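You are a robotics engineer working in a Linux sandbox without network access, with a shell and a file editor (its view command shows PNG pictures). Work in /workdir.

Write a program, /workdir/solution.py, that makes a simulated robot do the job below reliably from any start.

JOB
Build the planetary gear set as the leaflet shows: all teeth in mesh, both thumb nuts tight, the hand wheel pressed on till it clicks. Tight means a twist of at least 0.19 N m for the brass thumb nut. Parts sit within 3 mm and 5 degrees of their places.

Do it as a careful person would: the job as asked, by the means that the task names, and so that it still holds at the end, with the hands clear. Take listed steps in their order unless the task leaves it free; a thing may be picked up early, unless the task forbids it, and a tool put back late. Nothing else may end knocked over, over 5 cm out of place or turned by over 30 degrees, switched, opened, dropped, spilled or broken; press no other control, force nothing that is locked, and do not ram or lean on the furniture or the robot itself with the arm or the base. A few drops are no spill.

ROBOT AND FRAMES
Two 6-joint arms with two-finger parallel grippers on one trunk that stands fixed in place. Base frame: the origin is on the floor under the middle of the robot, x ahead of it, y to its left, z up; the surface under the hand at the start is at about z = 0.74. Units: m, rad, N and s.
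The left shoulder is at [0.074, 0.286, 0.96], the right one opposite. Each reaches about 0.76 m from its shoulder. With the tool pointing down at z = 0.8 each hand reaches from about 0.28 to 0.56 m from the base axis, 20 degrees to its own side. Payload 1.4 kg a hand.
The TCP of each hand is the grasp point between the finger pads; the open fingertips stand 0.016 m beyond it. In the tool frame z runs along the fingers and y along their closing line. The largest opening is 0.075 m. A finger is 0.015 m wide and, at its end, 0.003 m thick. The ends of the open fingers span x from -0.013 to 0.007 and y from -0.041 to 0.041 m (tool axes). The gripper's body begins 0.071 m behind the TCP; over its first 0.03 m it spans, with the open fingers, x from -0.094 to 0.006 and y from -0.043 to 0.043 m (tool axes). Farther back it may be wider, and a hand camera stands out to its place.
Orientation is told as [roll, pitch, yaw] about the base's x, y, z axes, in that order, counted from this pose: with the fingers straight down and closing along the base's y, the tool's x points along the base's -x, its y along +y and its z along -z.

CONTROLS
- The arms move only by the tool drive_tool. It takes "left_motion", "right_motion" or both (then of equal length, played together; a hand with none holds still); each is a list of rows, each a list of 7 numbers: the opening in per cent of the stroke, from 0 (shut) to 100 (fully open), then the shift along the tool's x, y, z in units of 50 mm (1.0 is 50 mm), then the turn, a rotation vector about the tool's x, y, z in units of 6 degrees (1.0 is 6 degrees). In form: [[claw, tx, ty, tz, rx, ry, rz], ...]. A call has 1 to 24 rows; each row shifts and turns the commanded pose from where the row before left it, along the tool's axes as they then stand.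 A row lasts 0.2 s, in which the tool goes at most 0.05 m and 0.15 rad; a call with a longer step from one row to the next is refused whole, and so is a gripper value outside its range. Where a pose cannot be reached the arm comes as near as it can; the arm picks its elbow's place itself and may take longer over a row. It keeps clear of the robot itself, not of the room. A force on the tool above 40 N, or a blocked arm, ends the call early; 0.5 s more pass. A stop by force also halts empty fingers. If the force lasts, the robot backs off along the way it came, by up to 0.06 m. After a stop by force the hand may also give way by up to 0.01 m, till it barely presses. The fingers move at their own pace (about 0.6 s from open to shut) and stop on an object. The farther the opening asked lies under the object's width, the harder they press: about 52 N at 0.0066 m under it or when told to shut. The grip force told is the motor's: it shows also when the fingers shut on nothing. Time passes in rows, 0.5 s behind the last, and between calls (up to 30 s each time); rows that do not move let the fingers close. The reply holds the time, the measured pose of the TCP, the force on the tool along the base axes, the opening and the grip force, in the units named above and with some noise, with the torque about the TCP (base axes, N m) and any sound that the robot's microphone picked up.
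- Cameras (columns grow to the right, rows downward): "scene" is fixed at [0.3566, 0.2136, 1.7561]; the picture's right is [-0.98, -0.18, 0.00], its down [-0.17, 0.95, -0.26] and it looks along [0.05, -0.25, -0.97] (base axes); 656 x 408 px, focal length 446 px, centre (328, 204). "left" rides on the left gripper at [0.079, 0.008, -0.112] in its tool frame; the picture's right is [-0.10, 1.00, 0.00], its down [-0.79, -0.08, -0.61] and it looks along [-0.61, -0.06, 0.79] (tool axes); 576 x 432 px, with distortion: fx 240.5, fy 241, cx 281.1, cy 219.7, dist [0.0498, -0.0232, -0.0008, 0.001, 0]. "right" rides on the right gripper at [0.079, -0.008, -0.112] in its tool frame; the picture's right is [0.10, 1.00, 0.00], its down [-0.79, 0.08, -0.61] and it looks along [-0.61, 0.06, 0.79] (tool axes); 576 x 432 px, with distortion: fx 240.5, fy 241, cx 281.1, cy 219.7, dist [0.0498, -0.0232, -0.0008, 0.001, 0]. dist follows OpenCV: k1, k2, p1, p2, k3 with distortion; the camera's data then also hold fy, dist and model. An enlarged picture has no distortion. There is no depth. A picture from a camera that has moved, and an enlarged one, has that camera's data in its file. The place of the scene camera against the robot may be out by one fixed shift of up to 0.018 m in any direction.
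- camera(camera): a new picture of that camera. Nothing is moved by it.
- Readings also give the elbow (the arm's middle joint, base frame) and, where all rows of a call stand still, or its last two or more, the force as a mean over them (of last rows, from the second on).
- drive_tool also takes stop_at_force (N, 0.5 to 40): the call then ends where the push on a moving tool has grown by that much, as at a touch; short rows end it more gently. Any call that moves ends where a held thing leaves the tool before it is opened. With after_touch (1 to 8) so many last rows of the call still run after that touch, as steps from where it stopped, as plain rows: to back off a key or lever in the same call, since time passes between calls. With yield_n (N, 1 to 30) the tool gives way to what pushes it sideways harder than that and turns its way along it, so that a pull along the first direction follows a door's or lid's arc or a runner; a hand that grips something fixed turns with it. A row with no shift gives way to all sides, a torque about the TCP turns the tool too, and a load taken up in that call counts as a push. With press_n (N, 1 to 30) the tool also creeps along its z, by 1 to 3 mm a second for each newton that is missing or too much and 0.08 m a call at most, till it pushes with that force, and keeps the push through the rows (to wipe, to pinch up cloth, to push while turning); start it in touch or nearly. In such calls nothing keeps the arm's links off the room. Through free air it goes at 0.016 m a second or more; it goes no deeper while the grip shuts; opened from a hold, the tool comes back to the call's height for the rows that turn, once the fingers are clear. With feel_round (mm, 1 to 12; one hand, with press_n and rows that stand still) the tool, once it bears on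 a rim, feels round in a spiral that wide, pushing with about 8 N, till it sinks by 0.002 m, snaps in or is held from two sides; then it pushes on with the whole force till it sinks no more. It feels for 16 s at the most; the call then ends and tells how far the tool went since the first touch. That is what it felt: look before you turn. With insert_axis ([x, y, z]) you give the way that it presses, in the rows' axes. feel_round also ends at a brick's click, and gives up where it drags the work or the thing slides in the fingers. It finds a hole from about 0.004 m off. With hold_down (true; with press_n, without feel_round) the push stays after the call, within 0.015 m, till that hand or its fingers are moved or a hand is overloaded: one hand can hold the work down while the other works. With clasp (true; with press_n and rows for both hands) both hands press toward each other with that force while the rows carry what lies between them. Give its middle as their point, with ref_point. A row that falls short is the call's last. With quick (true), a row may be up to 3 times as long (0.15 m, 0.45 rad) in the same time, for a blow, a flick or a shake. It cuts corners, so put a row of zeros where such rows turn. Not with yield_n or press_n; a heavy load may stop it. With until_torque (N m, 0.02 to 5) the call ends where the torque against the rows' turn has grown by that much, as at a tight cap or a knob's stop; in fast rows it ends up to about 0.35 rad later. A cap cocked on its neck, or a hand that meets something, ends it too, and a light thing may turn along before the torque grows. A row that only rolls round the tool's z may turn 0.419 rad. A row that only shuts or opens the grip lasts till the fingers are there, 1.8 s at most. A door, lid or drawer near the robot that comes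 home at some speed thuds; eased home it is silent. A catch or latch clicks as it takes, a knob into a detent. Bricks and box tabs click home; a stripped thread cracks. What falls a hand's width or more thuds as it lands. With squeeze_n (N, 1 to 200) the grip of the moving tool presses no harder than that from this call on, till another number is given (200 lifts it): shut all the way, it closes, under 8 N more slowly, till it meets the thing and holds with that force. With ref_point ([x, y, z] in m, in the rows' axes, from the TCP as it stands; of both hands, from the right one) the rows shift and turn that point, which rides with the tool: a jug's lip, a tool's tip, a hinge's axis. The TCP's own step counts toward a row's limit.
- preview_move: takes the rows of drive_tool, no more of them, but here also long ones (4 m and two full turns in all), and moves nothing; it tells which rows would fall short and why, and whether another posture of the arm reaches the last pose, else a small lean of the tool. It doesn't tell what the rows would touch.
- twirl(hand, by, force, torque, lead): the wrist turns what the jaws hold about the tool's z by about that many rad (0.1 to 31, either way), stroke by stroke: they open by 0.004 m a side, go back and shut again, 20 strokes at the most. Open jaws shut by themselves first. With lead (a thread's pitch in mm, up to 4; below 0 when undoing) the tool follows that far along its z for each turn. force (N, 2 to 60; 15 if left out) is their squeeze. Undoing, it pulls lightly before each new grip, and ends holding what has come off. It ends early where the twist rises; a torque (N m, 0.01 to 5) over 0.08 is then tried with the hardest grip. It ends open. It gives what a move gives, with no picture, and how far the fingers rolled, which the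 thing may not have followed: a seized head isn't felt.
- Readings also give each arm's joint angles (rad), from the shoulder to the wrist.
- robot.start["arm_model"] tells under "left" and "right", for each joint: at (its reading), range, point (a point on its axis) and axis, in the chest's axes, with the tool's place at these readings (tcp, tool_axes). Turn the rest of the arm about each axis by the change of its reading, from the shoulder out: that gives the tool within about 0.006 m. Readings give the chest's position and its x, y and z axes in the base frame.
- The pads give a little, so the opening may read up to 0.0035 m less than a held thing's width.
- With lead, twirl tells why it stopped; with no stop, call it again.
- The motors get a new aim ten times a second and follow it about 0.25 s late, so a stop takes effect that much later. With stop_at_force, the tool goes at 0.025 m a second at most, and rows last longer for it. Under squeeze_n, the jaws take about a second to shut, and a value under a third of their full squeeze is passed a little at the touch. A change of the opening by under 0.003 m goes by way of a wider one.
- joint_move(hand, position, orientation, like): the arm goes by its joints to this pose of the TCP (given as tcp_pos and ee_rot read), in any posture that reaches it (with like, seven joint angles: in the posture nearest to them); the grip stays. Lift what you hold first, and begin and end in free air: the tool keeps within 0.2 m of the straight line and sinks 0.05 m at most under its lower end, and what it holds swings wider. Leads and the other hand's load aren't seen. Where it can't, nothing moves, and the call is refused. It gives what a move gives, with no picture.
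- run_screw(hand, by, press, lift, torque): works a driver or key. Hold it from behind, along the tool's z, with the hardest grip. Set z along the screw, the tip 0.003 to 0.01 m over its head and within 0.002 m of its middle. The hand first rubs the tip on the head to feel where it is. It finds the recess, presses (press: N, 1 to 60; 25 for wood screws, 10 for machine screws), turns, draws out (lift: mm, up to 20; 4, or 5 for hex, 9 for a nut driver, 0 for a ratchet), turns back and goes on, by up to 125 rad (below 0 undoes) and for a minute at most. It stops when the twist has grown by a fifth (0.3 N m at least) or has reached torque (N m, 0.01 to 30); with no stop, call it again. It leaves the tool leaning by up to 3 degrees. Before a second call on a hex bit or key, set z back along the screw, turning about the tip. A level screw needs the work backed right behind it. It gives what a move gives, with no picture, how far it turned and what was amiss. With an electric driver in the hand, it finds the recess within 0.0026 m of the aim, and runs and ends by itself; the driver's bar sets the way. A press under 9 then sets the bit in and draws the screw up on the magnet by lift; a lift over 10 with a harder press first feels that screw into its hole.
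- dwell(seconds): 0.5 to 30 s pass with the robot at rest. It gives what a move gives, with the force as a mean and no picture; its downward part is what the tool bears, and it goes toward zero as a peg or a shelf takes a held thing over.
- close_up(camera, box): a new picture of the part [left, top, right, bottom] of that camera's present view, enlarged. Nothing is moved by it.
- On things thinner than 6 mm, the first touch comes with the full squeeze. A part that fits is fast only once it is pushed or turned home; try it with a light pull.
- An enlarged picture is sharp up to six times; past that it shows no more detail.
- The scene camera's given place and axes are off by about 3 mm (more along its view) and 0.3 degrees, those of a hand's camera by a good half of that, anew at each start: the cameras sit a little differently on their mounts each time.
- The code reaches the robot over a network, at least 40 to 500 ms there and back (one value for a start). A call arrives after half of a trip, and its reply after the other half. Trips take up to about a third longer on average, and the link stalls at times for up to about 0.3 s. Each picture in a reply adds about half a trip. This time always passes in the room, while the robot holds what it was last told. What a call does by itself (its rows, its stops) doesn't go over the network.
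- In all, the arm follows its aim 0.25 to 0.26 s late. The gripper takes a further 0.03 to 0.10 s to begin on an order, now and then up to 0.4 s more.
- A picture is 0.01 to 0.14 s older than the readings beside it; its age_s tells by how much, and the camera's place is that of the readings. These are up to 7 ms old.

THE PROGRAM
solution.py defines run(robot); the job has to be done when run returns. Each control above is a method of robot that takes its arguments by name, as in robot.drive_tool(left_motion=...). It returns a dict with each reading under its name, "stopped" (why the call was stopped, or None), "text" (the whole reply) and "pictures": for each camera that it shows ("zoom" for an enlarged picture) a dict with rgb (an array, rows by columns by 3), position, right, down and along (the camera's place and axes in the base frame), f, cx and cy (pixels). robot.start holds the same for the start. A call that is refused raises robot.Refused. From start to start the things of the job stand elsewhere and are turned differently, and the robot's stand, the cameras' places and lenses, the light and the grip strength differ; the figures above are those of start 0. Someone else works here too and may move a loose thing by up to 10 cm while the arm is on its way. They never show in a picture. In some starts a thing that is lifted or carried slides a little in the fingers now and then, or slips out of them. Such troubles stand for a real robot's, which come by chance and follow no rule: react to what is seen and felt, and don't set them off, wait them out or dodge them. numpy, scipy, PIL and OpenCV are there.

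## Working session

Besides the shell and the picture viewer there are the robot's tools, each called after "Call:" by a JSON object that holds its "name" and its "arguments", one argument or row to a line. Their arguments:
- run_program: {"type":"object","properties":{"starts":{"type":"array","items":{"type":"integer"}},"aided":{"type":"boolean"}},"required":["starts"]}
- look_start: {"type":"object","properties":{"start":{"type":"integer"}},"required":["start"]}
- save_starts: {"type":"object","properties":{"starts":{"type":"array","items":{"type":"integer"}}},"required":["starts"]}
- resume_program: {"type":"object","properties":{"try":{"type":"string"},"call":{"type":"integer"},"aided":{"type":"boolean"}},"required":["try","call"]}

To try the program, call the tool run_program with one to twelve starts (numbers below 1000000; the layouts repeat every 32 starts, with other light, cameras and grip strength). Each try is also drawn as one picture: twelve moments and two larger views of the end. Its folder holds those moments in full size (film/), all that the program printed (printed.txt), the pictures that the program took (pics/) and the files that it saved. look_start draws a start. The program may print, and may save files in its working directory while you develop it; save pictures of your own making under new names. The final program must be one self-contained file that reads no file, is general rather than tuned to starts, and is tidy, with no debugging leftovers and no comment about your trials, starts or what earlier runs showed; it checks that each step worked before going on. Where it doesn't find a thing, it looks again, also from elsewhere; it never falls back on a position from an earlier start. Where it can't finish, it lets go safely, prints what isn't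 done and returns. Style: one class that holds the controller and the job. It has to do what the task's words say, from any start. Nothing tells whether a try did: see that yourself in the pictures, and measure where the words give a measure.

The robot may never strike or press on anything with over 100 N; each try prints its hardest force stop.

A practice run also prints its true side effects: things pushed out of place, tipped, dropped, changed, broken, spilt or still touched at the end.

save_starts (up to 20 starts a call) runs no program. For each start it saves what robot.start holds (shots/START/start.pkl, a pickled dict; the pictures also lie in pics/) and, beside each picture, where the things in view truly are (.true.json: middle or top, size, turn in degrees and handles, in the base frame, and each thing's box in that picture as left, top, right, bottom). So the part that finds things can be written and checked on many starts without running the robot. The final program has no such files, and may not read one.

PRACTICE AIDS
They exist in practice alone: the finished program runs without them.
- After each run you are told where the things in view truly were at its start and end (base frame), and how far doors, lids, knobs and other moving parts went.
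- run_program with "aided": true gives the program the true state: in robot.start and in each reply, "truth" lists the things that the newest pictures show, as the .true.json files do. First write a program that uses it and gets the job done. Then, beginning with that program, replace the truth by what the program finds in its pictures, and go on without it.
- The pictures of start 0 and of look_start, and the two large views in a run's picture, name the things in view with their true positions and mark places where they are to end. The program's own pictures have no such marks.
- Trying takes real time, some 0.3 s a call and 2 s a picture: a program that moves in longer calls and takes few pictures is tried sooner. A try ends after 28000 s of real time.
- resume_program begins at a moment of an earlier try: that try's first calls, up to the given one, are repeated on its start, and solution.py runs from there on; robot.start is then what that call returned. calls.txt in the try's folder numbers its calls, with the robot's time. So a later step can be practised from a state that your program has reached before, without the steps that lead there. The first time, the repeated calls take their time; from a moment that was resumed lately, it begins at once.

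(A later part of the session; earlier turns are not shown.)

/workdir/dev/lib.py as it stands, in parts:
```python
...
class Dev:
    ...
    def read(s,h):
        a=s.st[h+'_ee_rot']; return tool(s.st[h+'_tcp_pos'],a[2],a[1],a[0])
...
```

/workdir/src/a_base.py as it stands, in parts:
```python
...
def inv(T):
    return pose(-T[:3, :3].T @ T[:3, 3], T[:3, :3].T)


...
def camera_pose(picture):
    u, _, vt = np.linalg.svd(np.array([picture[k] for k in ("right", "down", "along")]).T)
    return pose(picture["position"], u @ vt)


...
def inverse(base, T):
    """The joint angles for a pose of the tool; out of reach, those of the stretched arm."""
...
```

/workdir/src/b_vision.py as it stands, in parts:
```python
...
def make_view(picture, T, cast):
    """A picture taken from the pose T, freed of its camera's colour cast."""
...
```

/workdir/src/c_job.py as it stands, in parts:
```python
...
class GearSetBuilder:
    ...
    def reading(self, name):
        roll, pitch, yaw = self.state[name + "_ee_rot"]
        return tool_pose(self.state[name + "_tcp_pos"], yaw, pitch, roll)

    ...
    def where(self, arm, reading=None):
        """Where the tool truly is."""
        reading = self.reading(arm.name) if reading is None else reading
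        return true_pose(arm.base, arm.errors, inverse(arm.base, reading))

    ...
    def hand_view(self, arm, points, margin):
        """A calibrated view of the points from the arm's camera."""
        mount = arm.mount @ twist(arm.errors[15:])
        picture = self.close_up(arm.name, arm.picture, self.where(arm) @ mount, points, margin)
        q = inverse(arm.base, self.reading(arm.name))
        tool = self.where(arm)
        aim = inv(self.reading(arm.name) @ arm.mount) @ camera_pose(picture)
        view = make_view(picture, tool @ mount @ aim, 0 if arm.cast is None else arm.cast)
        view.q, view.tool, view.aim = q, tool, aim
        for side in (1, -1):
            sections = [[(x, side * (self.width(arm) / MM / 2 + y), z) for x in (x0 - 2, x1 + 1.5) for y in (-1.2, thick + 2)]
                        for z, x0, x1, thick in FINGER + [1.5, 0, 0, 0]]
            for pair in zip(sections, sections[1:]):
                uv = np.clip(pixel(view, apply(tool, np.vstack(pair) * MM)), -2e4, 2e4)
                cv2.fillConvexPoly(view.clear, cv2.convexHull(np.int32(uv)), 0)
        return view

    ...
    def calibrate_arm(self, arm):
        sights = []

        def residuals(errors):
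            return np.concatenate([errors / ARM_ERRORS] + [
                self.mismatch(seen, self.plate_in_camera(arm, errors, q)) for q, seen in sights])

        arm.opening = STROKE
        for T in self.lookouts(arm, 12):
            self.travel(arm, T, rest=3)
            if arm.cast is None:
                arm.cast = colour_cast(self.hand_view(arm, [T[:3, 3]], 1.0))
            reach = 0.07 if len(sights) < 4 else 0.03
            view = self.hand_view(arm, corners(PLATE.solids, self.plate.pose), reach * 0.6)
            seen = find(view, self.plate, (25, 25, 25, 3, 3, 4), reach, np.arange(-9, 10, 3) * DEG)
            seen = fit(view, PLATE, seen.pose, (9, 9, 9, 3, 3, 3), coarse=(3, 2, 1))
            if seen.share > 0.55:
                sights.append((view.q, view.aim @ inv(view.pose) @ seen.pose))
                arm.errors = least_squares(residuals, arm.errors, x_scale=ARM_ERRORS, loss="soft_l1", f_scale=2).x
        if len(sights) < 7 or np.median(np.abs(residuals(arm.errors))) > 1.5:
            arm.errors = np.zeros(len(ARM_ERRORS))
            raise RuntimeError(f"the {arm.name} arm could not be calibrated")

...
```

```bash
        """The easiest grip that serves both at a source and at a target, or None."""
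        keys = [key for key in sources if key in targets]
        if not keys:
            return None
        key = min(keys, key=lambda key: sources[key][0] + targets[key][0])
        handle, width = k.handles[key[1]]
        return Record(arm=self.arms[key[0]], grasp=grasp(handle, key[2] * DEG), width=width, source=sources[key][1],
                      target=targets[key][1], cost=sources[key][0] + targets[key][0])

    def sources(self, part, keys=None):
        return self.holds(part.kind, [part.pose], self.obstacles(self.things(part)), keys=keys)

    def open_seats(self, k):
        """The free places of a kind on the plate, turned so that the teeth will mesh."""
        sun = [heading(p.pose) for p in self.fitted if p.kind is SUN]
        phases = sun + [15 * DEG - heading(p.pose) for p in self.fitted if p.kind is PLANET]
        phase = np.angle(np.exp(12j * np.array(phases)).sum()) / 12
        angle = 15 * DEG - phase if k is PLANET else -phase / 3 if k is RING else 0
        return [seat @ spin(angle) for seat in k.seats
                if not any(p.kind is k and gap(p.pose, seat) < 0.01 for p in self.fitted)]

    def seat_holds(self, k, without=None):
        obstacles = self.obstacles(self.things(without))
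        found = {}
        for seat in self.open_seats(k):
            place = self.plate.pose @ seat
            for key, hold in self.holds(k, [place], obstacles, 0 if k is NUT else 30).items():
                if k is not NUT or radius(self.arms[key[0]], place) < 0.49:
                    found[key] = min(hold, found.get(key, hold), key=lambda h: h[0])
        return found

    def free_spot(self, part, keep_out=(), onward=None):
        """Holds at a free place that the part can be carried to, and from there to the onward holds."""
        k = part.kind
        others = self.things(part)
        obstacles = self.obstacles(others)
        sources = self.sources(part)
        space = np.minimum(distances(footprints(others + list(keep_out))), self.room + 0.005)
        outline = corners(k.solids[:1], np.eye(4))
        outline = np.vstack([outline, outline / 2, outline * 0])
        spots = []
        for x, y, a in itertools.product(np.arange(0.2, 0.62, 0.02), np.arange(-0.54, 0.55, 0.02),
                                         [0] if k.outline.round else np.arange(0, 180, 22.5) * DEG):
            T = spin(a, [x, y, TABLE])
            clearance = lookup(space, apply(T, outline)).min()
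            if clearance > 0.018:
                far = min(radius(arm, T) for arm in self.arms)
                spots.append((gap(T, self.plate.pose) + 0.3 * gap(T, part.pose) + 3 * max(0, far - 0.44)
                              - 3 * min(clearance, 0.045), T))
        options = []
        for rank, T in sorted(spots, key=lambda s: s[0]):
            if any(gap(T, o[2]) < 0.03 for o in options if k.outline.round):
                continue
            there = self.holds(k, [T], obstacles, keys=sources)
            first = self.pair(k, sources, there)
            second = first if onward is None else first and self.pair(k, self.holds(k, [T], obstacles, keys=onward), onward)
            if first:
                options.append((20 * rank + first.cost + (second.cost if second else 100), there, T))
            if sum(o[0] < 100 for o in options) >= 5 or len(options) > 80:
                break
        if not options:
            raise RuntimeError(f"there is no free place that the {k.name} can be taken to")
        return min(options, key=lambda o: o[0])[1]

    # ------------------------------------------------------------ handling parts

    def pick(self, part, targets):
        """Grips and lifts a part in a way that suits one of the targets. Returns the plan."""
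        k, plan = part.kind, None
        for _ in range(4):
            old, plan = plan, self.pair(k, self.sources(part, targets), targets)
            if plan is None:
                raise RuntimeError(f"the {k.name} cannot be gripped as it lies")
            arm, T = plan.arm, plan.source @ plan.grasp
            if old and old.arm is arm and gap(T, self.where(arm)) < 0.012 and turn_between(T, self.where(arm)) < 0.5:
                break
            arm.opening = STROKE
            self.travel(arm, self.aloft(arm, T))
            try:
                self.see_part(arm, part, 0.025)
            except RuntimeError:
                self.doubted.append(part)
                raise
        part.pose = plan.source
        arm.opening = plan.width + 0.012
        self.drive(arm, [self.aloft(arm, T)], rest=2)
        self.drive(arm, [raised(T, 0.012)], pace=0.02, rest=1)
        self.see_part(arm, part, 0.006)
        self.settle(arm, part.pose @ plan.grasp)
        self.set_jaws(arm, 0)
        if abs(self.width(arm) - plan.width) > 4 * MM:
            raise RuntimeError(f"the fingers did not close on the {k.name}")
        arm.load = Record(kind=k, pose=inv(self.where(arm)) @ part.pose, width=self.width(arm), grasp=plan.grasp)
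        self.loose = [p for p in self.loose if p is not part]
        self.drive(arm, [raised(self.where(arm), 0.02)], pace=0.007, rest=1)
        self.see_load(arm)
        return plan

    def lower(self, arm, T, depth, wiggle=True):
        """Lowers the tool gently to T. From depth above it on, the load is in touch. Returns the height left."""
        lead = self.lead(arm)
        height = self.where(arm)[2, 3] - T[2, 3]
        aim, wiggles = min(height, depth + 3 * MM), 0
        while aim > -4 * MM:
            aim = max(aim - 8 * MM, -4 * MM)
            self.drive(arm, [raised(T, aim)], lead, pace=0.002)
            while (height := self.where(arm)[2, 3] - T[2, 3]) > max(aim + 3.5 * MM, 1.2 * MM):
                if wiggles == 3 or not wiggle:
                    return height
                wiggles += 1
                circle = [pose([*polar((1.5 + wiggles) * MM, a)[0], aim - 2 * MM]) @ T
                          for a in np.arange(12) * math.pi / 6]
                self.drive(arm, circle + [raised(T, aim - 2 * MM)], lead)
        return height

    def release(self, arm):
        self.relax(arm)
        self.set_jaws(arm, arm.load.width + 0.011)
        arm.load = None
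        self.drive(arm, [self.aloft(arm, self.where(arm), TRANSIT - 0.008)], pace=0.012, rest=2)

    def put_down(self, arm, place):
        """Sets the load down on the table."""
        self.travel(arm, self.aloft(arm, place @ inv(arm.load.pose)))
        self.see_load(arm)
        T = place @ inv(arm.load.pose)
        self.drive(arm, [raised(T, 0.008)], pace=0.02)
        self.lower(arm, raised(T, -2 * MM), 0.008, wiggle=False)
        self.loose.append(Record(kind=arm.load.kind, pose=place))
        self.release(arm)

    def set_aside(self, part, keep_out=(), onward=None):
        plan = self.pick(part, self.free_spot(part, keep_out, onward))
        self.put_down(plan.arm, plan.target)

    def align(self, arm, seat):
        """Brings the load just above its seat. Returns the tool's pose for the seated part."""
        k = arm.load.kind
        self.travel(arm, self.aloft(arm, self.plate.pose @ seat @ inv(arm.load.pose)))
        for look in range(4):
            self.see_load(arm)
            T = self.see_plate(arm).pose @ seat @ inv(arm.load.pose)
            above = raised(T, k.entry + 3 * MM)
            here = self.where(arm)
            if look and gap(here, T) < 0.8 * MM and turn_between(here, T) < DEG:
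                break
            if here[2, 3] > above[2, 3] + 6 * MM:
                self.drive(arm, [raised(T, here[2, 3] - T[2, 3]), raised(above, 4 * MM)], pace=0.015)
            self.settle(arm, above)
        return T

    def insert(self, arm, seat):
        """Puts the load on its seat, and leaves it gripped."""
        k = arm.load.kind
        for _ in range(3):
            T = self.align(arm, seat)
            if self.lower(arm, T, k.entry) < 1.5 * MM:
                return
            self.drive(arm, [raised(T, k.entry + 0.01)], pace=0.006)
        raise RuntimeError(f"the {k.name} does not go on")

    def fit_part(self, k):
        """Takes one part of a kind to its place, or nearer to it."""
        if not any(p.kind is k for p in self.loose):
            self.look_from_above()
        parts = sorted((p for p in self.loose if p.kind is k), key=lambda p: -p.score)
        if not parts:
            raise RuntimeError(f"no {k.name} is to be found")
        targets = self.seat_holds(k)
        if not targets:
            raise RuntimeError(f"the place of the {k.name} is out of reach")
        plans = [(plan.cost, i) for i, p in enumerate(parts) if (plan := self.pair(k, self.sources(p, targets), targets))]
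        if not plans:
            self.set_aside(parts[0], onward=targets)
            return
        plate = self.plate.pose
        plan = self.pick(parts[min(plans)[1]], targets)
        seat = inv(plate) @ plan.target
        self.insert(plan.arm, seat)
        self.release(plan.arm)
        self.fitted.append(Record(kind=k, pose=seat))
        self.check_fitted(plan.arm)

    def check_fitted(self, arm):
        """Looks that the newest part sits in its place, and notes how the gears stand."""
        plate = self.see_plate(arm)
        parts = self.on_plate(plate)
        view = self.hand_view(arm, np.vstack([corners(p.kind.solids, p.pose) for p in parts]), 0.004)
        for part, known in zip(parts, self.fitted):
            others = [p for p in parts if p is not part]
            seen = fit(view, part.kind, part.pose, (0.5, 0.5, 1, 0.5, 0.5, 3), others)
            D = inv(part.pose) @ seen.pose
            print("   check", part.kind.name, round(seen.share, 2), seen.count, (D[:3, 3] / MM).round(1), (rotvec(D) / DEG).round(1))
            if seen.share > 0.6 and seen.count > 60 and part.kind in (SUN, PLANET):
                known.pose = known.pose @ spin(heading(D))

    # ------------------------------------------------------------ the plate

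    def strain(self, T):
        """How far beyond the arms' easy reach a plate at T lies."""
        posts = np.array([[radius(arm, T @ seat) for arm in self.arms] for seat in NUT.seats])
        middle = np.array([radius(arm, T) for arm in self.arms])
        return (8 * np.maximum(posts.min(1) - 0.45, 0).sum() + 1.5 * np.maximum(middle - 0.45, 0).sum()
                + np.maximum(posts - 0.53, 0).sum())

    def sweep(self, goal):
        """The plate at steps along its straight way to the goal."""
        T = self.plate.pose
        return [Record(kind=PLATE, pose=pose(p, T[:3, :3])) for p in np.linspace(T[:3, 3], goal[:3, 3], 7)]

    def in_the_way(self, goal, margin):
        ways = np.array([inv(step.pose) for step in self.sweep(goal)[1:]])
        found = []
        for part in self.loose:
            P = corners(part.kind.solids[:1], part.pose)[::2]
            P = np.einsum("nij,kj->nki", ways[:, :3, :3], P) + ways[:, None, :3, 3]
            if inside(PLATE.solids[0], P * [1, 1, 0], margin).any():
                found.append(part)
        return found

    def work_place(self):
        """The best place for the plate: in easy reach, well on the table, and with little in the way."""
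        T = self.plate.pose
        best = self.strain(T) - 0.03, T
        for x, y in itertools.product(np.arange(0.3, 0.52, 0.01), np.arange(-0.2, 0.2, 0.01)):
            goal = pose([x, y, TABLE], T[:3, :3])
            cost = self.strain(goal) + 0.3 * gap(goal, T)
            if cost < best[0] and lookup(self.room, corners(PLATE.solids[:1], goal)).min() > 0.012:
                cost += 0.04 * len(self.in_the_way(goal, 0.02))
                best = min(best, (cost, goal), key=lambda b: b[0])
        return best[1]

    def bring_plate(self):
        """One step toward having the plate within easy reach. Returns whether it is there."""
        goal = self.work_place()
        distance = gap(goal, self.plate.pose)
        if distance < 0.01:
            return True
        blockers = self.in_the_way(goal, 0.012)
        if blockers:
            self.set_aside(min(blockers, key=lambda p: p.kind.radius), self.sweep(goal))
        else:
            self.drag_plate((goal - self.plate.pose)[:3, 3] * min(1, 0.11 / distance))
        return False

    def drag_plate(self, shift):
        """Slides the plate by one of its pins."""
        plan = None
        for _ in range(2):
            moved = Record(kind=PLATE, pose=pose(shift) @ self.plate.pose)
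            ends = [self.holds(PLATE, [p.pose], self.obstacles([p] + self.loose), turned=False) for p in (self.plate, moved)]
            plan = self.pair(PLATE, *ends)
            if plan is None:
                raise RuntimeError("the plate cannot be gripped")
            arm = plan.arm
            arm.opening = plan.width + 0.012
            self.travel(arm, self.aloft(arm, self.plate.pose @ plan.grasp))
            T = level(self.see_plate(arm).pose) @ plan.grasp
            if gap(T, self.where(arm)) < 0.015:
                break
        self.drive(arm, [self.aloft(arm, T), raised(T, 0.012)], pace=0.02, rest=1)
        T = level(self.see_plate(arm).pose) @ plan.grasp
        self.settle(arm, T)
        self.set_jaws(arm, 0)
        if abs(self.width(arm) - plan.width) > 3 * MM:
            raise RuntimeError("the fingers did not close on the plate's pin")
        start = self.where(arm)
        self.drive(arm, [pose(shift * t) @ T for t in np.linspace(0, 1, 6)], pace=0.008)
        self.drive(arm, [pose(shift) @ T], np.clip(self.lead(arm) * [1, 1, 0], -0.015, 0.015), pace=0.008)
        self.relax(arm)
        self.plate.pose = pose((self.where(arm) - start)[:3, 3] * [1, 1, 0]) @ self.plate.pose
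        self.set_jaws(arm, plan.width + 0.012)
        self.drive(arm, [self.aloft(arm, self.where(arm))], pace=0.015, rest=2)
        self.see_plate(arm)

    # ------------------------------------------------------------ the whole

    def step(self):
        """Does the next thing that is to be done. Returns whether the gear set is finished."""
        if not all(arm.errors.any() for arm in self.arms):
            self.calibrate()
            return False
        self.survey()
        wanted = [k for k in LEAFLET_ORDER if self.open_seats(k)]
        if not wanted:
            return True
        if self.fitted or self.bring_plate():
            self.fit_part(wanted[0])
        return False


def run(robot):
    GearSetBuilder(robot).build()
E
cat > d_dev.py <<'E'

# ======================================================================== DEV
import pickle as _pk, sys as _sys, os as _os, time as _time, traceback as _tb, glob as _glob
np.set_printoptions(precision=1, suppress=True, linewidth=200)
_KINDS = [PLATE] + LEAFLET_ORDER
class _P(_pk.Pickler):
    def persistent_id(s, o):
        for i, k in enumerate(_KINDS):
            if o is k: return i
class _U(_pk.Unpickler):
    def persistent_load(s, i): return _KINDS[i]
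def _mm(T): return f"({T[0,3]*1e3:.1f} {T[1,3]*1e3:.1f} {T[2,3]*1e3:.1f} yaw {heading(T)/DEG:.1f} lean {lean(T)/DEG:.1f})"
_DEV = Record(n=0, views=[])
_find, _fit, _make_view = find, fit, make_view
def make_view(picture, T, cast):
    v = _make_view(picture, T, cast); v.n = _DEV.n; v.cast = cast; v.pic = {k: x for k, x in picture.items() if k != 'rgb'}; return v
def _logview(tag, view, args):
    _os.makedirs('v', exist_ok=True)
    with open(f'v/{view.n:03d}_{len(_DEV.views)}.pkl', 'wb') as f:
        _P(f).dump(dict(tag=tag, n=view.n, pic=view.pic, pose=view.pose, cast=view.cast, clear=np.packbits(view.clear > 0.5), shape=view.clear.shape, args=args))
    _DEV.views.append(0)
def find(view, thing, sigma, reach, angles=(0,), others=()):
    r = _find(view, thing, sigma, reach, angles, others)
    _logview('find', view, (thing, sigma, reach, angles, others, r))
    D = inv(thing.pose) @ r.pose
    print(f"   [{view.n}] {thing.kind.name} {r.share:.2f}/{r.count} d {(r.pose-thing.pose)[:3,3]*1e3} r {rotvec(D)/DEG} at {_mm(r.pose)}")
    return r
class Dev(GearSetBuilder):
    def call(self, tool, **a):
        _DEV.n += 1
        r = GearSetBuilder.call(self, tool, **a)
        t = r.get('text', '')
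        if r.get('stopped') or any(w in t.lower() for w in ('sound', 'hear', 'click', 'thud', 'crack', 'short')): print(f"   [{_DEV.n}] !! {r.get('stopped')} | {t[:400]!r}")
        return r
    def save(self):
        with open(f'state_{_DEV.n:04d}.pkl', 'wb') as f:
            d = {k: v for k, v in self.__dict__.items() if k not in ('robot',)}
            d['state'] = {k: v for k, v in d['state'].items() if k != 'pictures'}
            d['room'] = None if self.room is None else self.room.astype(np.float16)
            _P(f).dump(d)
    @classmethod
    def load(cls, robot, path):
        self = cls.__new__(cls); self.__dict__.update(_U(open(path, 'rb')).load()); self.robot = robot
        if self.room is not None: self.room = self.room.astype(np.float32)
        _DEV.n = int(path[-8:-4]); return self
def _trace(name, show=lambda s, r, *a, **k: ''):
    f = getattr(GearSetBuilder, name)
    def g(self, *a, **k):
        t0 = _time.process_time(); n0 = _DEV.n
        r = f(self, *a, **k)
        print(f"[{n0}-{_DEV.n}] {name} {show(self, r, *a, **k)} cpu {_time.process_time()-t0:.1f}", flush=True); return r
    setattr(Dev, name, g)
_trace('survey', lambda s, r: _mm(s.plate.pose) + ' ' + ' '.join(f"{p.kind.name.split()[0]}({p.pose[0,3]:.3f},{p.pose[1,3]:.3f}|{p.score:.2f})" for p in s.loose))
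_trace('calibrate_arm', lambda s, r, a: f"{a.name} base {a.errors[:3]*1e3} {a.errors[3:6]/DEG} q {a.errors[6:12]/DEG} sag {a.errors[12:15]/DEG} cam {a.errors[15:18]*1e3} {a.errors[18:]/DEG}")
_trace('pick', lambda s, r, p, t: f"{p.kind.name} {r.arm.name} tilt {180-lean(r.grasp)/DEG:.0f} cost {r.cost:.1f} w {s.width(r.arm)*1e3:.1f}")
_trace('settle', lambda s, r, a, T, **k: f"err {(s.where(a)-T)[:3,3]*1e3} {turn_between(s.where(a),T)/DEG:.1f} lead {s.lead(a)*1e3}")
_trace('lower', lambda s, r, a, T, *x, **k: f"left {r*1e3:.1f} err {(s.where(a)-T)[:3,3]*1e3} {turn_between(s.where(a),T)/DEG:.1f} lead {s.lead(a)*1e3} F {s.state[a.name+'_contact_force']}")
_trace('work_place', lambda s, r: _mm(r) + f" strain {s.strain(r):.2f}")
_trace('free_spot', lambda s, r, p, *a, **k: p.kind.name + ' ' + _mm(next(iter(r.values()))[1]))
_trace('drag_plate', lambda s, r, d: f"{d*1e3} {_mm(s.plate.pose)}")
def run(robot):
    cfg = {}
    exec(open('/workdir/src/cfg.py').read(), globals(), cfg)
    d = Dev.load(robot, cfg['STATE']) if cfg.get('STATE') else Dev(robot)
    cfg['main'](d)
E
cat > cfg.py <<'E'
STATE=None
def main(d):
    for i in range(40):
        d.save(); print('STATE',_DEV.n)
        if d.step(): break
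        if sum(p.kind is BRIDGE for p in d.fitted) or i>=STEPS: break
    d.save(); print('STATE',_DEV.n)
globals()['STEPS']=0
E
cat > mk.sh <<'E'
cd /workdir/src; cat a_base.py b_vision.py c_job.py > final.py; if [ "$1" = final ]; then cp final.py ../solution.py; else cat final.py d_dev.py > ../solution.py; fi; python3 -c "import ast;ast.parse(open('../solution.py').read())"
E
sh mk.sh; cd /workdir; python3 -c "
import runpy,pickle,time
g=runpy.run_path('solution.py')
class R: start=pickle.load(open('shots/0/start.pkl','rb'))
d=g['Dev'](R()); print(d.arms[0].mount)
"
```

```text
[[-0.1 -0.8 -0.6  0.1]
 [ 1.  -0.1 -0.1  0. ]
 [ 0.  -0.6  0.8 -0.1]
 [ 0.   0.   0.   1. ]]
```

```bash
cd /workdir/src; python3 - <<'E'
s=open('c_job.py').read()
s=s.replace('''        q = inverse(arm.base, self.reading(arm.name))
        tool = self.where(arm)
        aim = inv(self.reading(arm.name) @ arm.mount) @ camera_pose(picture)
        view = make_view(picture, tool @ mount @ aim, 0 if arm.cast is None else arm.cast)
        view.q, view.tool, view.aim = q, tool, aim
''','''        reading = camera_pose(picture) @ inv(arm.mount)
        tool = self.where(arm, reading)
        view = make_view(picture, tool @ mount, 0 if arm.cast is None else arm.cast)
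        view.q, view.tool = inverse(arm.base, reading), tool
''').replace("view.aim @ inv(view.pose)","inv(view.pose)")
open('c_job.py','w').write(s)
E
sh mk.sh
```

```text
(no output)
```

Call:
{"name": "run_program", "arguments": {
  "starts": [0]
}}

```text
start 0: the program crashed; ended at 95 s after 47 calls; force stops 0; side effects: none; picture: runs/008_start0/film.png
truly, at the start (base frame, m): gear plate middle [0.478, -0.077, 0.77], turned 70.0 degrees; sun gear middle [0.441, 0.101, 0.764], turned 158.0 degrees; planet gear middle [0.426, -0.295, 0.752], turned -76.0 degrees; planet gear middle [0.641, -0.191, 0.752], turned -30.0 degrees; planet gear middle [0.346, -0.325, 0.752], turned -142.0 degrees; planet gear middle [0.668, -0.292, 0.752], turned -38.0 degrees; ring gear middle [0.582, 0.19, 0.751], turned 152.0 degrees; spacer sleeve middle [0.445, 0.32, 0.754], turned 40.0 degrees; spacer sleeve middle [0.382, 0.163, 0.754], turned 104.0 degrees; gear bridge middle [0.32, -0.161, 0.744], turned -83.0 degrees; brass thumb nut middle [0.573, -0.335, 0.747], turned -37.0 degrees; brass thumb nut middle [0.627, -0.117, 0.747], turned -166.0 degrees; hand wheel middle [0.527, -0.269, 0.748], turned -8.0 degrees
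truly, at the end (base frame, m): gear plate middle [0.478, -0.077, 0.77], turned 70.0 degrees; sun gear middle [0.441, 0.101, 0.764], turned 158.0 degrees; planet gear middle [0.426, -0.295, 0.752], turned -76.0 degrees; planet gear middle [0.641, -0.191, 0.752], turned -30.0 degrees; planet gear middle [0.346, -0.325, 0.752], turned -142.0 degrees; planet gear middle [0.668, -0.292, 0.752], turned -38.0 degrees; ring gear middle [0.582, 0.19, 0.751], turned 152.0 degrees; spacer sleeve middle [0.445, 0.32, 0.754], turned 40.0 degrees; spacer sleeve middle [0.382, 0.163, 0.754], turned 104.0 degrees; gear bridge middle [0.32, -0.161, 0.744], turned -83.0 degrees; brass thumb nut middle [0.573, -0.335, 0.747], turned -37.0 degrees; brass thumb nut middle [0.627, -0.117, 0.747], turned -166.0 degrees; hand wheel middle [0.527, -0.269, 0.748], turned -8.0 degrees
] plate 0.88/800 d [-0.4 -0.6  1.7] r [-0.1  0.1  0.1] at (482.4 -81.4 741.7 yaw 70.5 lean 0.2)
   [29] plate 0.82/621 d [ 0.6 -0.6  0.5] r [0.2 0.4 0. ] at (483.4 -81.5 740.5 yaw 70.4 lean 0.4)
   [31] plate 0.95/843 d [ 0.2 -1.3  1.2] r [-0.1 -0.  -0.2] at (483.0 -82.2 741.2 yaw 70.2 lean 0.1)
   [33] plate 0.91/619 d [ 1.3  2.3 -0.2] r [ 0.1 -0.3  0.1] at (484.1 -78.5 739.8 yaw 70.5 lean 0.3)
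[7-33] calibrate_arm left base [ 7.  -0.9 -1.6] [ 0.1 -0.2 -0.1] q [ 0.7 -0.4  0.4  0.1 -1.8 -0.7] sag [ 1.1 -0.3  1.3] cam [-0.4 -0.6 -0. ] [ 0.2 -0.1 -0. ] cpu 9.9
   [38] plate 0.48/347 d [ -6.3  -1.1 -14.4] r [1.8 2.2 2. ] at (476.5 -81.9 725.6 yaw 72.5 lean 2.8)
   [40] plate 0.95/844 d [  6.2 -11.3   6.5] r [-1.   4.2  1.8] at (489.0 -92.1 746.5 yaw 72.2 lean 4.4)
   [42] plate 0.87/545 d [-1.6 -2.2  0.2] r [-0.   0.1 -0.3] at (481.2 -83.0 740.2 yaw 70.1 lean 0.1)
   [44] plate 0.92/659 d [-3.3 -1.6 -5.9] r [ 0.2  0.4 -0.2] at (479.5 -82.4 734.1 yaw 70.2 lean 0.4)
   [46] plate 0.34/321 d [11.4  4.9 -2.8] r [-0.4  0.  -0.5] at (494.2 -75.9 737.2 yaw 69.9 lean 0.4)
   [47] !! None | 'clock: 95.2\nleft_tcp_pos: [0.1356, 0.596, 0.9555]\nleft_ee_rot: [0.053, -0.009, 1.311]\nleft_contact_force: [-0.6, -0.2, -0.2]\nleft_moment: [0.0, -0.02, 0.0]\nleft_gripper_width: 0.0749\nleft_gripper_force: 0.0\nleft_joint angles: [-1.295, 0.291, 0.0, 1.587, 1.255, 1.623, 0.016]\nleft_elbow: [0.085, 0.3912, 1.2122]\nright_tcp_pos: [0.2607, -0.2224, 0.9001]\nright_ee_rot: [-0.274, -0.768, 0.311]\nright_cont'
Traceback (most recent call last):
  File "solution.py", line 1373, in run
    cfg['main'](d)
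    ~~~~~~~~~~~^^^
  File "<string>", line 5, in main
  File "solution.py", line 1296, in step
    self.calibrate()
    ~~~~~~~~~~~~~~^^
  File "solution.py", line 914, in calibrate
    self.calibrate_arm(arm)
    ~~~~~~~~~~~~~~~~~~^^^^^
  File "solution.py", line 1358, in g
    r = f(self, *a, **k)
  File "solution.py", line 966, in calibrate_arm
    self.travel(arm, T, rest=3)
    ~~~~~~~~~~~^^^^^^^^^^^^^^^^
  File "solution.py", line 726, in travel
    self.swing(arm, T, rest)
    ~~~~~~~~~~^^^^^^^^^^^^^^
  File "solution.py", line 736, in swing
    raise RuntimeError(f"the {arm.name} arm fell short ({reply['stopped']})")
RuntimeError: the right arm fell short (None)
```

```bash
cd /workdir; cut -c1-330 runs/008_start0/printed.txt | head -40; tail -3 runs/008_start0/calls.txt | cut -c1-600; wc -l src/*.py
```

```text
STATE 0
[0-6] survey (482.2 -79.8 740.0 yaw 72.0 lean 0.0) planet(0.646,-0.192|0.99) hand(0.532,-0.273|0.99) planet(0.674,-0.294|0.99) thumb(0.579,-0.338|0.99) thumb(0.633,-0.118|0.99) planet(0.349,-0.329|0.99) ring(0.585,0.191|0.98) planet(0.430,-0.298|0.98) sun(0.443,0.102|0.97) bridge(0.322,-0.163|0.83) spacer(0.447,0.323|0.80) space
   [7] plate 0.57/486 d [ 0.5 -1.1 -8.5] r [ 0.3  0.3 -1.6] at (482.8 -80.8 731.5 yaw 70.4 lean 0.4)
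   [11] plate 0.87/836 d [4.6 5.7 1.2] r [-0.5 -0.7  1. ] at (487.4 -75.1 741.2 yaw 71.4 lean 0.9)
   [13] plate 0.89/760 d [-1.2  2.2 -0.2] r [ 0.2 -0.1 -0.1] at (481.5 -78.6 739.8 yaw 70.3 lean 0.3)
   [15] plate 0.79/698 d [ 0.3 -2.5  4.3] r [ 0.1 -0.1 -0. ] at (483.1 -83.3 744.3 yaw 70.4 lean 0.1)
   [17] plate 0.80/538 d [-1.3 -2.  -0.2] r [-0.2 -0.  -0.3] at (481.4 -82.8 739.8 yaw 70.1 lean 0.2)
   [19] plate 0.87/786 d [ 0.4  0.5 -0.6] r [-0.   0.2  0.1] at (483.2 -80.3 739.4 yaw 70.5 lean 0.2)
   [21] plate 0.89/837 d [-2.   2.6 -3.3] r [ 0.3 -0.1 -0. ] at (480.8 -78.2 736.7 yaw 70.4 lean 0.3)
   [23] plate 0.87/830 d [ 0.5 -0.6 -0.3] r [-0.1 -0.   0. ] at (483.3 -81.4 739.7 yaw 70.4 lean 0.1)
   [25] plate 0.43/292 d [  1.7 -10.   -8.7] r [ 0.6  1.1 -0.5] at (484.5 -90.8 731.3 yaw 69.9 lean 1.3)
   [27] plate 0.88/800 d [-0.4 -0.6  1.7] r [-0.1  0.1  0.1] at (482.4 -81.4 741.7 yaw 70.5 lean 0.2)
   [29] plate 0.82/621 d [ 0.6 -0.6  0.5] r [0.2 0.4 0. ] at (483.4 -81.5 740.5 yaw 70.4 lean 0.4)
   [31] plate 0.95/843 d [ 0.2 -1.3  1.2] r [-0.1 -0.  -0.2] at (483.0 -82.2 741.2 yaw 70.2 lean 0.1)
   [33] plate 0.91/619 d [ 1.3  2.3 -0.2] r [ 0.1 -0.3  0.1] at (484.1 -78.5 739.8 yaw 70.5 lean 0.3)
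[7-33] calibrate_arm left base [ 7.  -0.9 -1.6] [ 0.1 -0.2 -0.1] q [ 0.7 -0.4  0.4  0.1 -1.8 -0.7] sag [ 1.1 -0.3  1.3] cam [-0.4 -0.6 -0. ] [ 0.2 -0.1 -0. ] cpu 9.9
   [38] plate 0.48/347 d [ -6.3  -1.1 -14.4] r [1.8 2.2 2. ] at (476.5 -81.9 725.6 yaw 72.5 lean 2.8)
   [40] plate 0.95/844 d [  6.2 -11.3   6.5] r [-1.   4.2  1.8] at (489.0 -92.1 746.5 yaw 72.2 lean 4.4)
   [42] plate 0.87/545 d [-1.6 -2.2  0.2] r [-0.   0.1 -0.3] at (481.2 -83.0 740.2 yaw 70.1 lean 0.1)
   [44] plate 0.92/659 d [-3.3 -1.6 -5.9] r [ 0.2  0.4 -0.2] at (479.5 -82.4 734.1 yaw 70.2 lean 0.4)
   [46] plate 0.34/321 d [11.4  4.9 -2.8] r [-0.4  0.  -0.5] at (494.2 -75.9 737.2 yaw 69.9 lean 0.4)
   [47] !! None | 'clock: 95.2\nleft_tcp_pos: [0.1356, 0.596, 0.9555]\nleft_ee_rot: [0.053, -0.009, 1.311]\nleft_contact_force: [-0.6, -0.2, -0.2]\nleft_moment: [0.0, -0.02, 0.0]\nleft_gripper_width: 0.0749\nleft_gripper_force: 0.0\nleft_joint angles: [-1.295, 0.291, 0.0, 1.587, 1.255, 1.623, 0.016]\nleft_elbow: [0.085, 0.3912, 
Traceback (most recent call last):
  File "solution.py", line 1373, in run
    cfg['main'](d)
    ~~~~~~~~~~~^^^
  File "<string>", line 5, in main
  File "solution.py", line 1296, in step
    self.calibrate()
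    ~~~~~~~~~~~~~~^^
  File "solution.py", line 914, in calibrate
    self.calibrate_arm(arm)
    ~~~~~~~~~~~~~~~~~~^^^^^
  File "solution.py", line 1358, in g
    r = f(self, *a, **k)
  File "solution.py", line 966, in calibrate_arm
45 92.5 s drive_tool
46 92.5 s close_up
47 95.2 s drive_tool
   368 src/a_base.py
   270 src/b_vision.py
   670 src/c_job.py
     8 src/cfg.py
    65 src/d_dev.py
  1308 src/final.py
  2689 total
```

View /workdir/runs/008_start0/film.png

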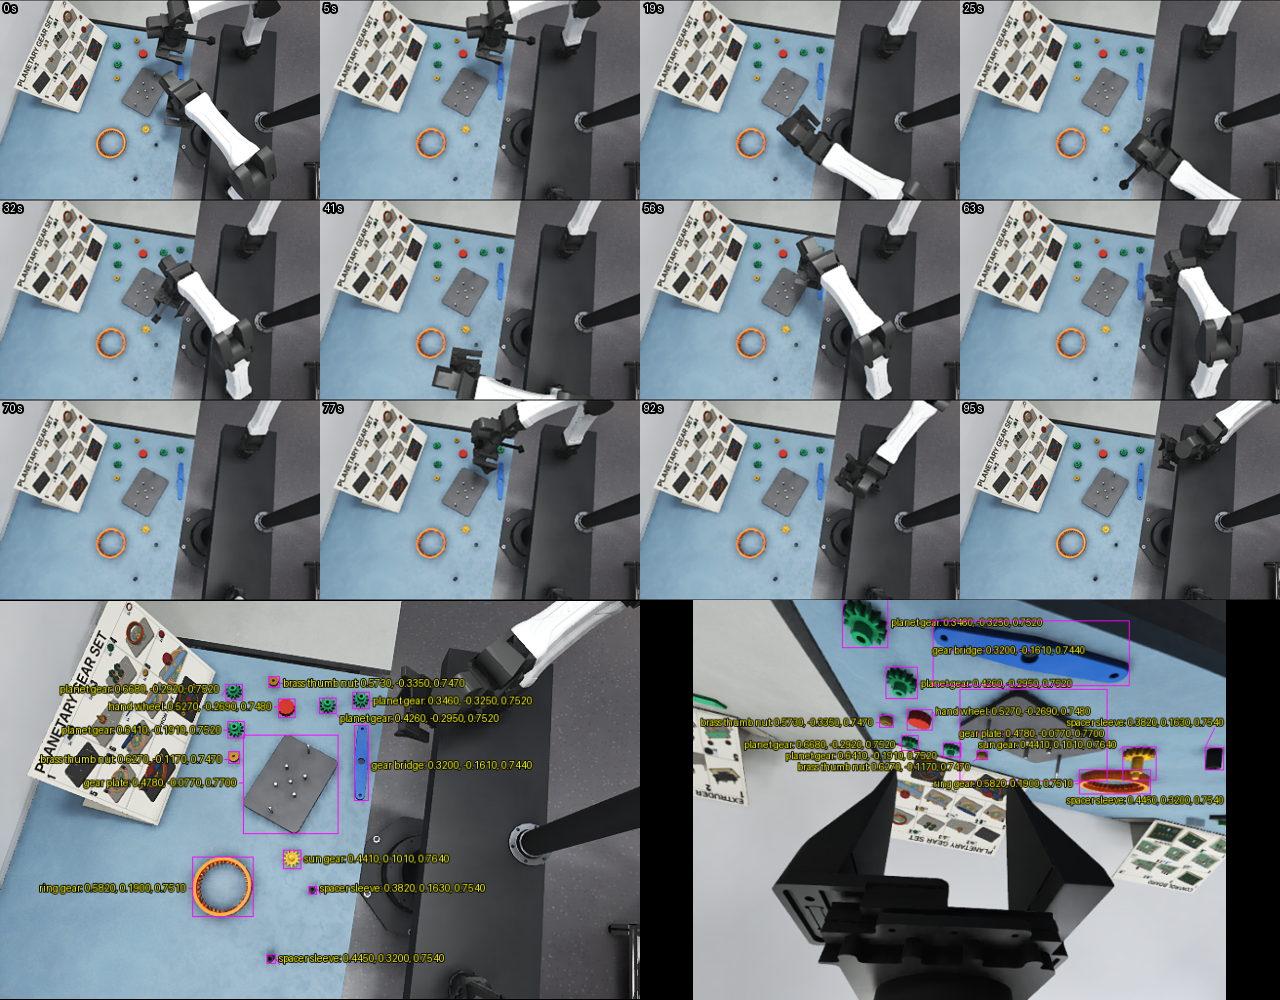

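```bash
cd /workdir; ls; ls runs; ls src; wc -l src/*; cat src/mk.sh; cat src/cfg.py
```

```text
dev
pics
runs
shots
solution.py
src
start0
002_start0
003_start0
004_start0
005_start0
006_start0
007_start0
008_start0
a_base.py
b_vision.py
c_job.py
cfg.py
d_dev.py
final.py
mk.sh
   368 src/a_base.py
   270 src/b_vision.py
   670 src/c_job.py
     8 src/cfg.py
    65 src/d_dev.py
  1308 src/final.py
     1 src/mk.sh
  2690 total
cd /workdir/src; cat a_base.py b_vision.py c_job.py > final.py; if [ "$1" = final ]; then cp final.py ../solution.py; else cat final.py d_dev.py > ../solution.py; fi; python3 -c "import ast;ast.parse(open('../solution.py').read())"
STATE=None
def main(d):
    for i in range(40):
        d.save(); print('STATE',_DEV.n)
        if d.step(): break
        if sum(p.kind is BRIDGE for p in d.fitted) or i>=STEPS: break
    d.save(); print('STATE',_DEV.n)
globals()['STEPS']=0
```

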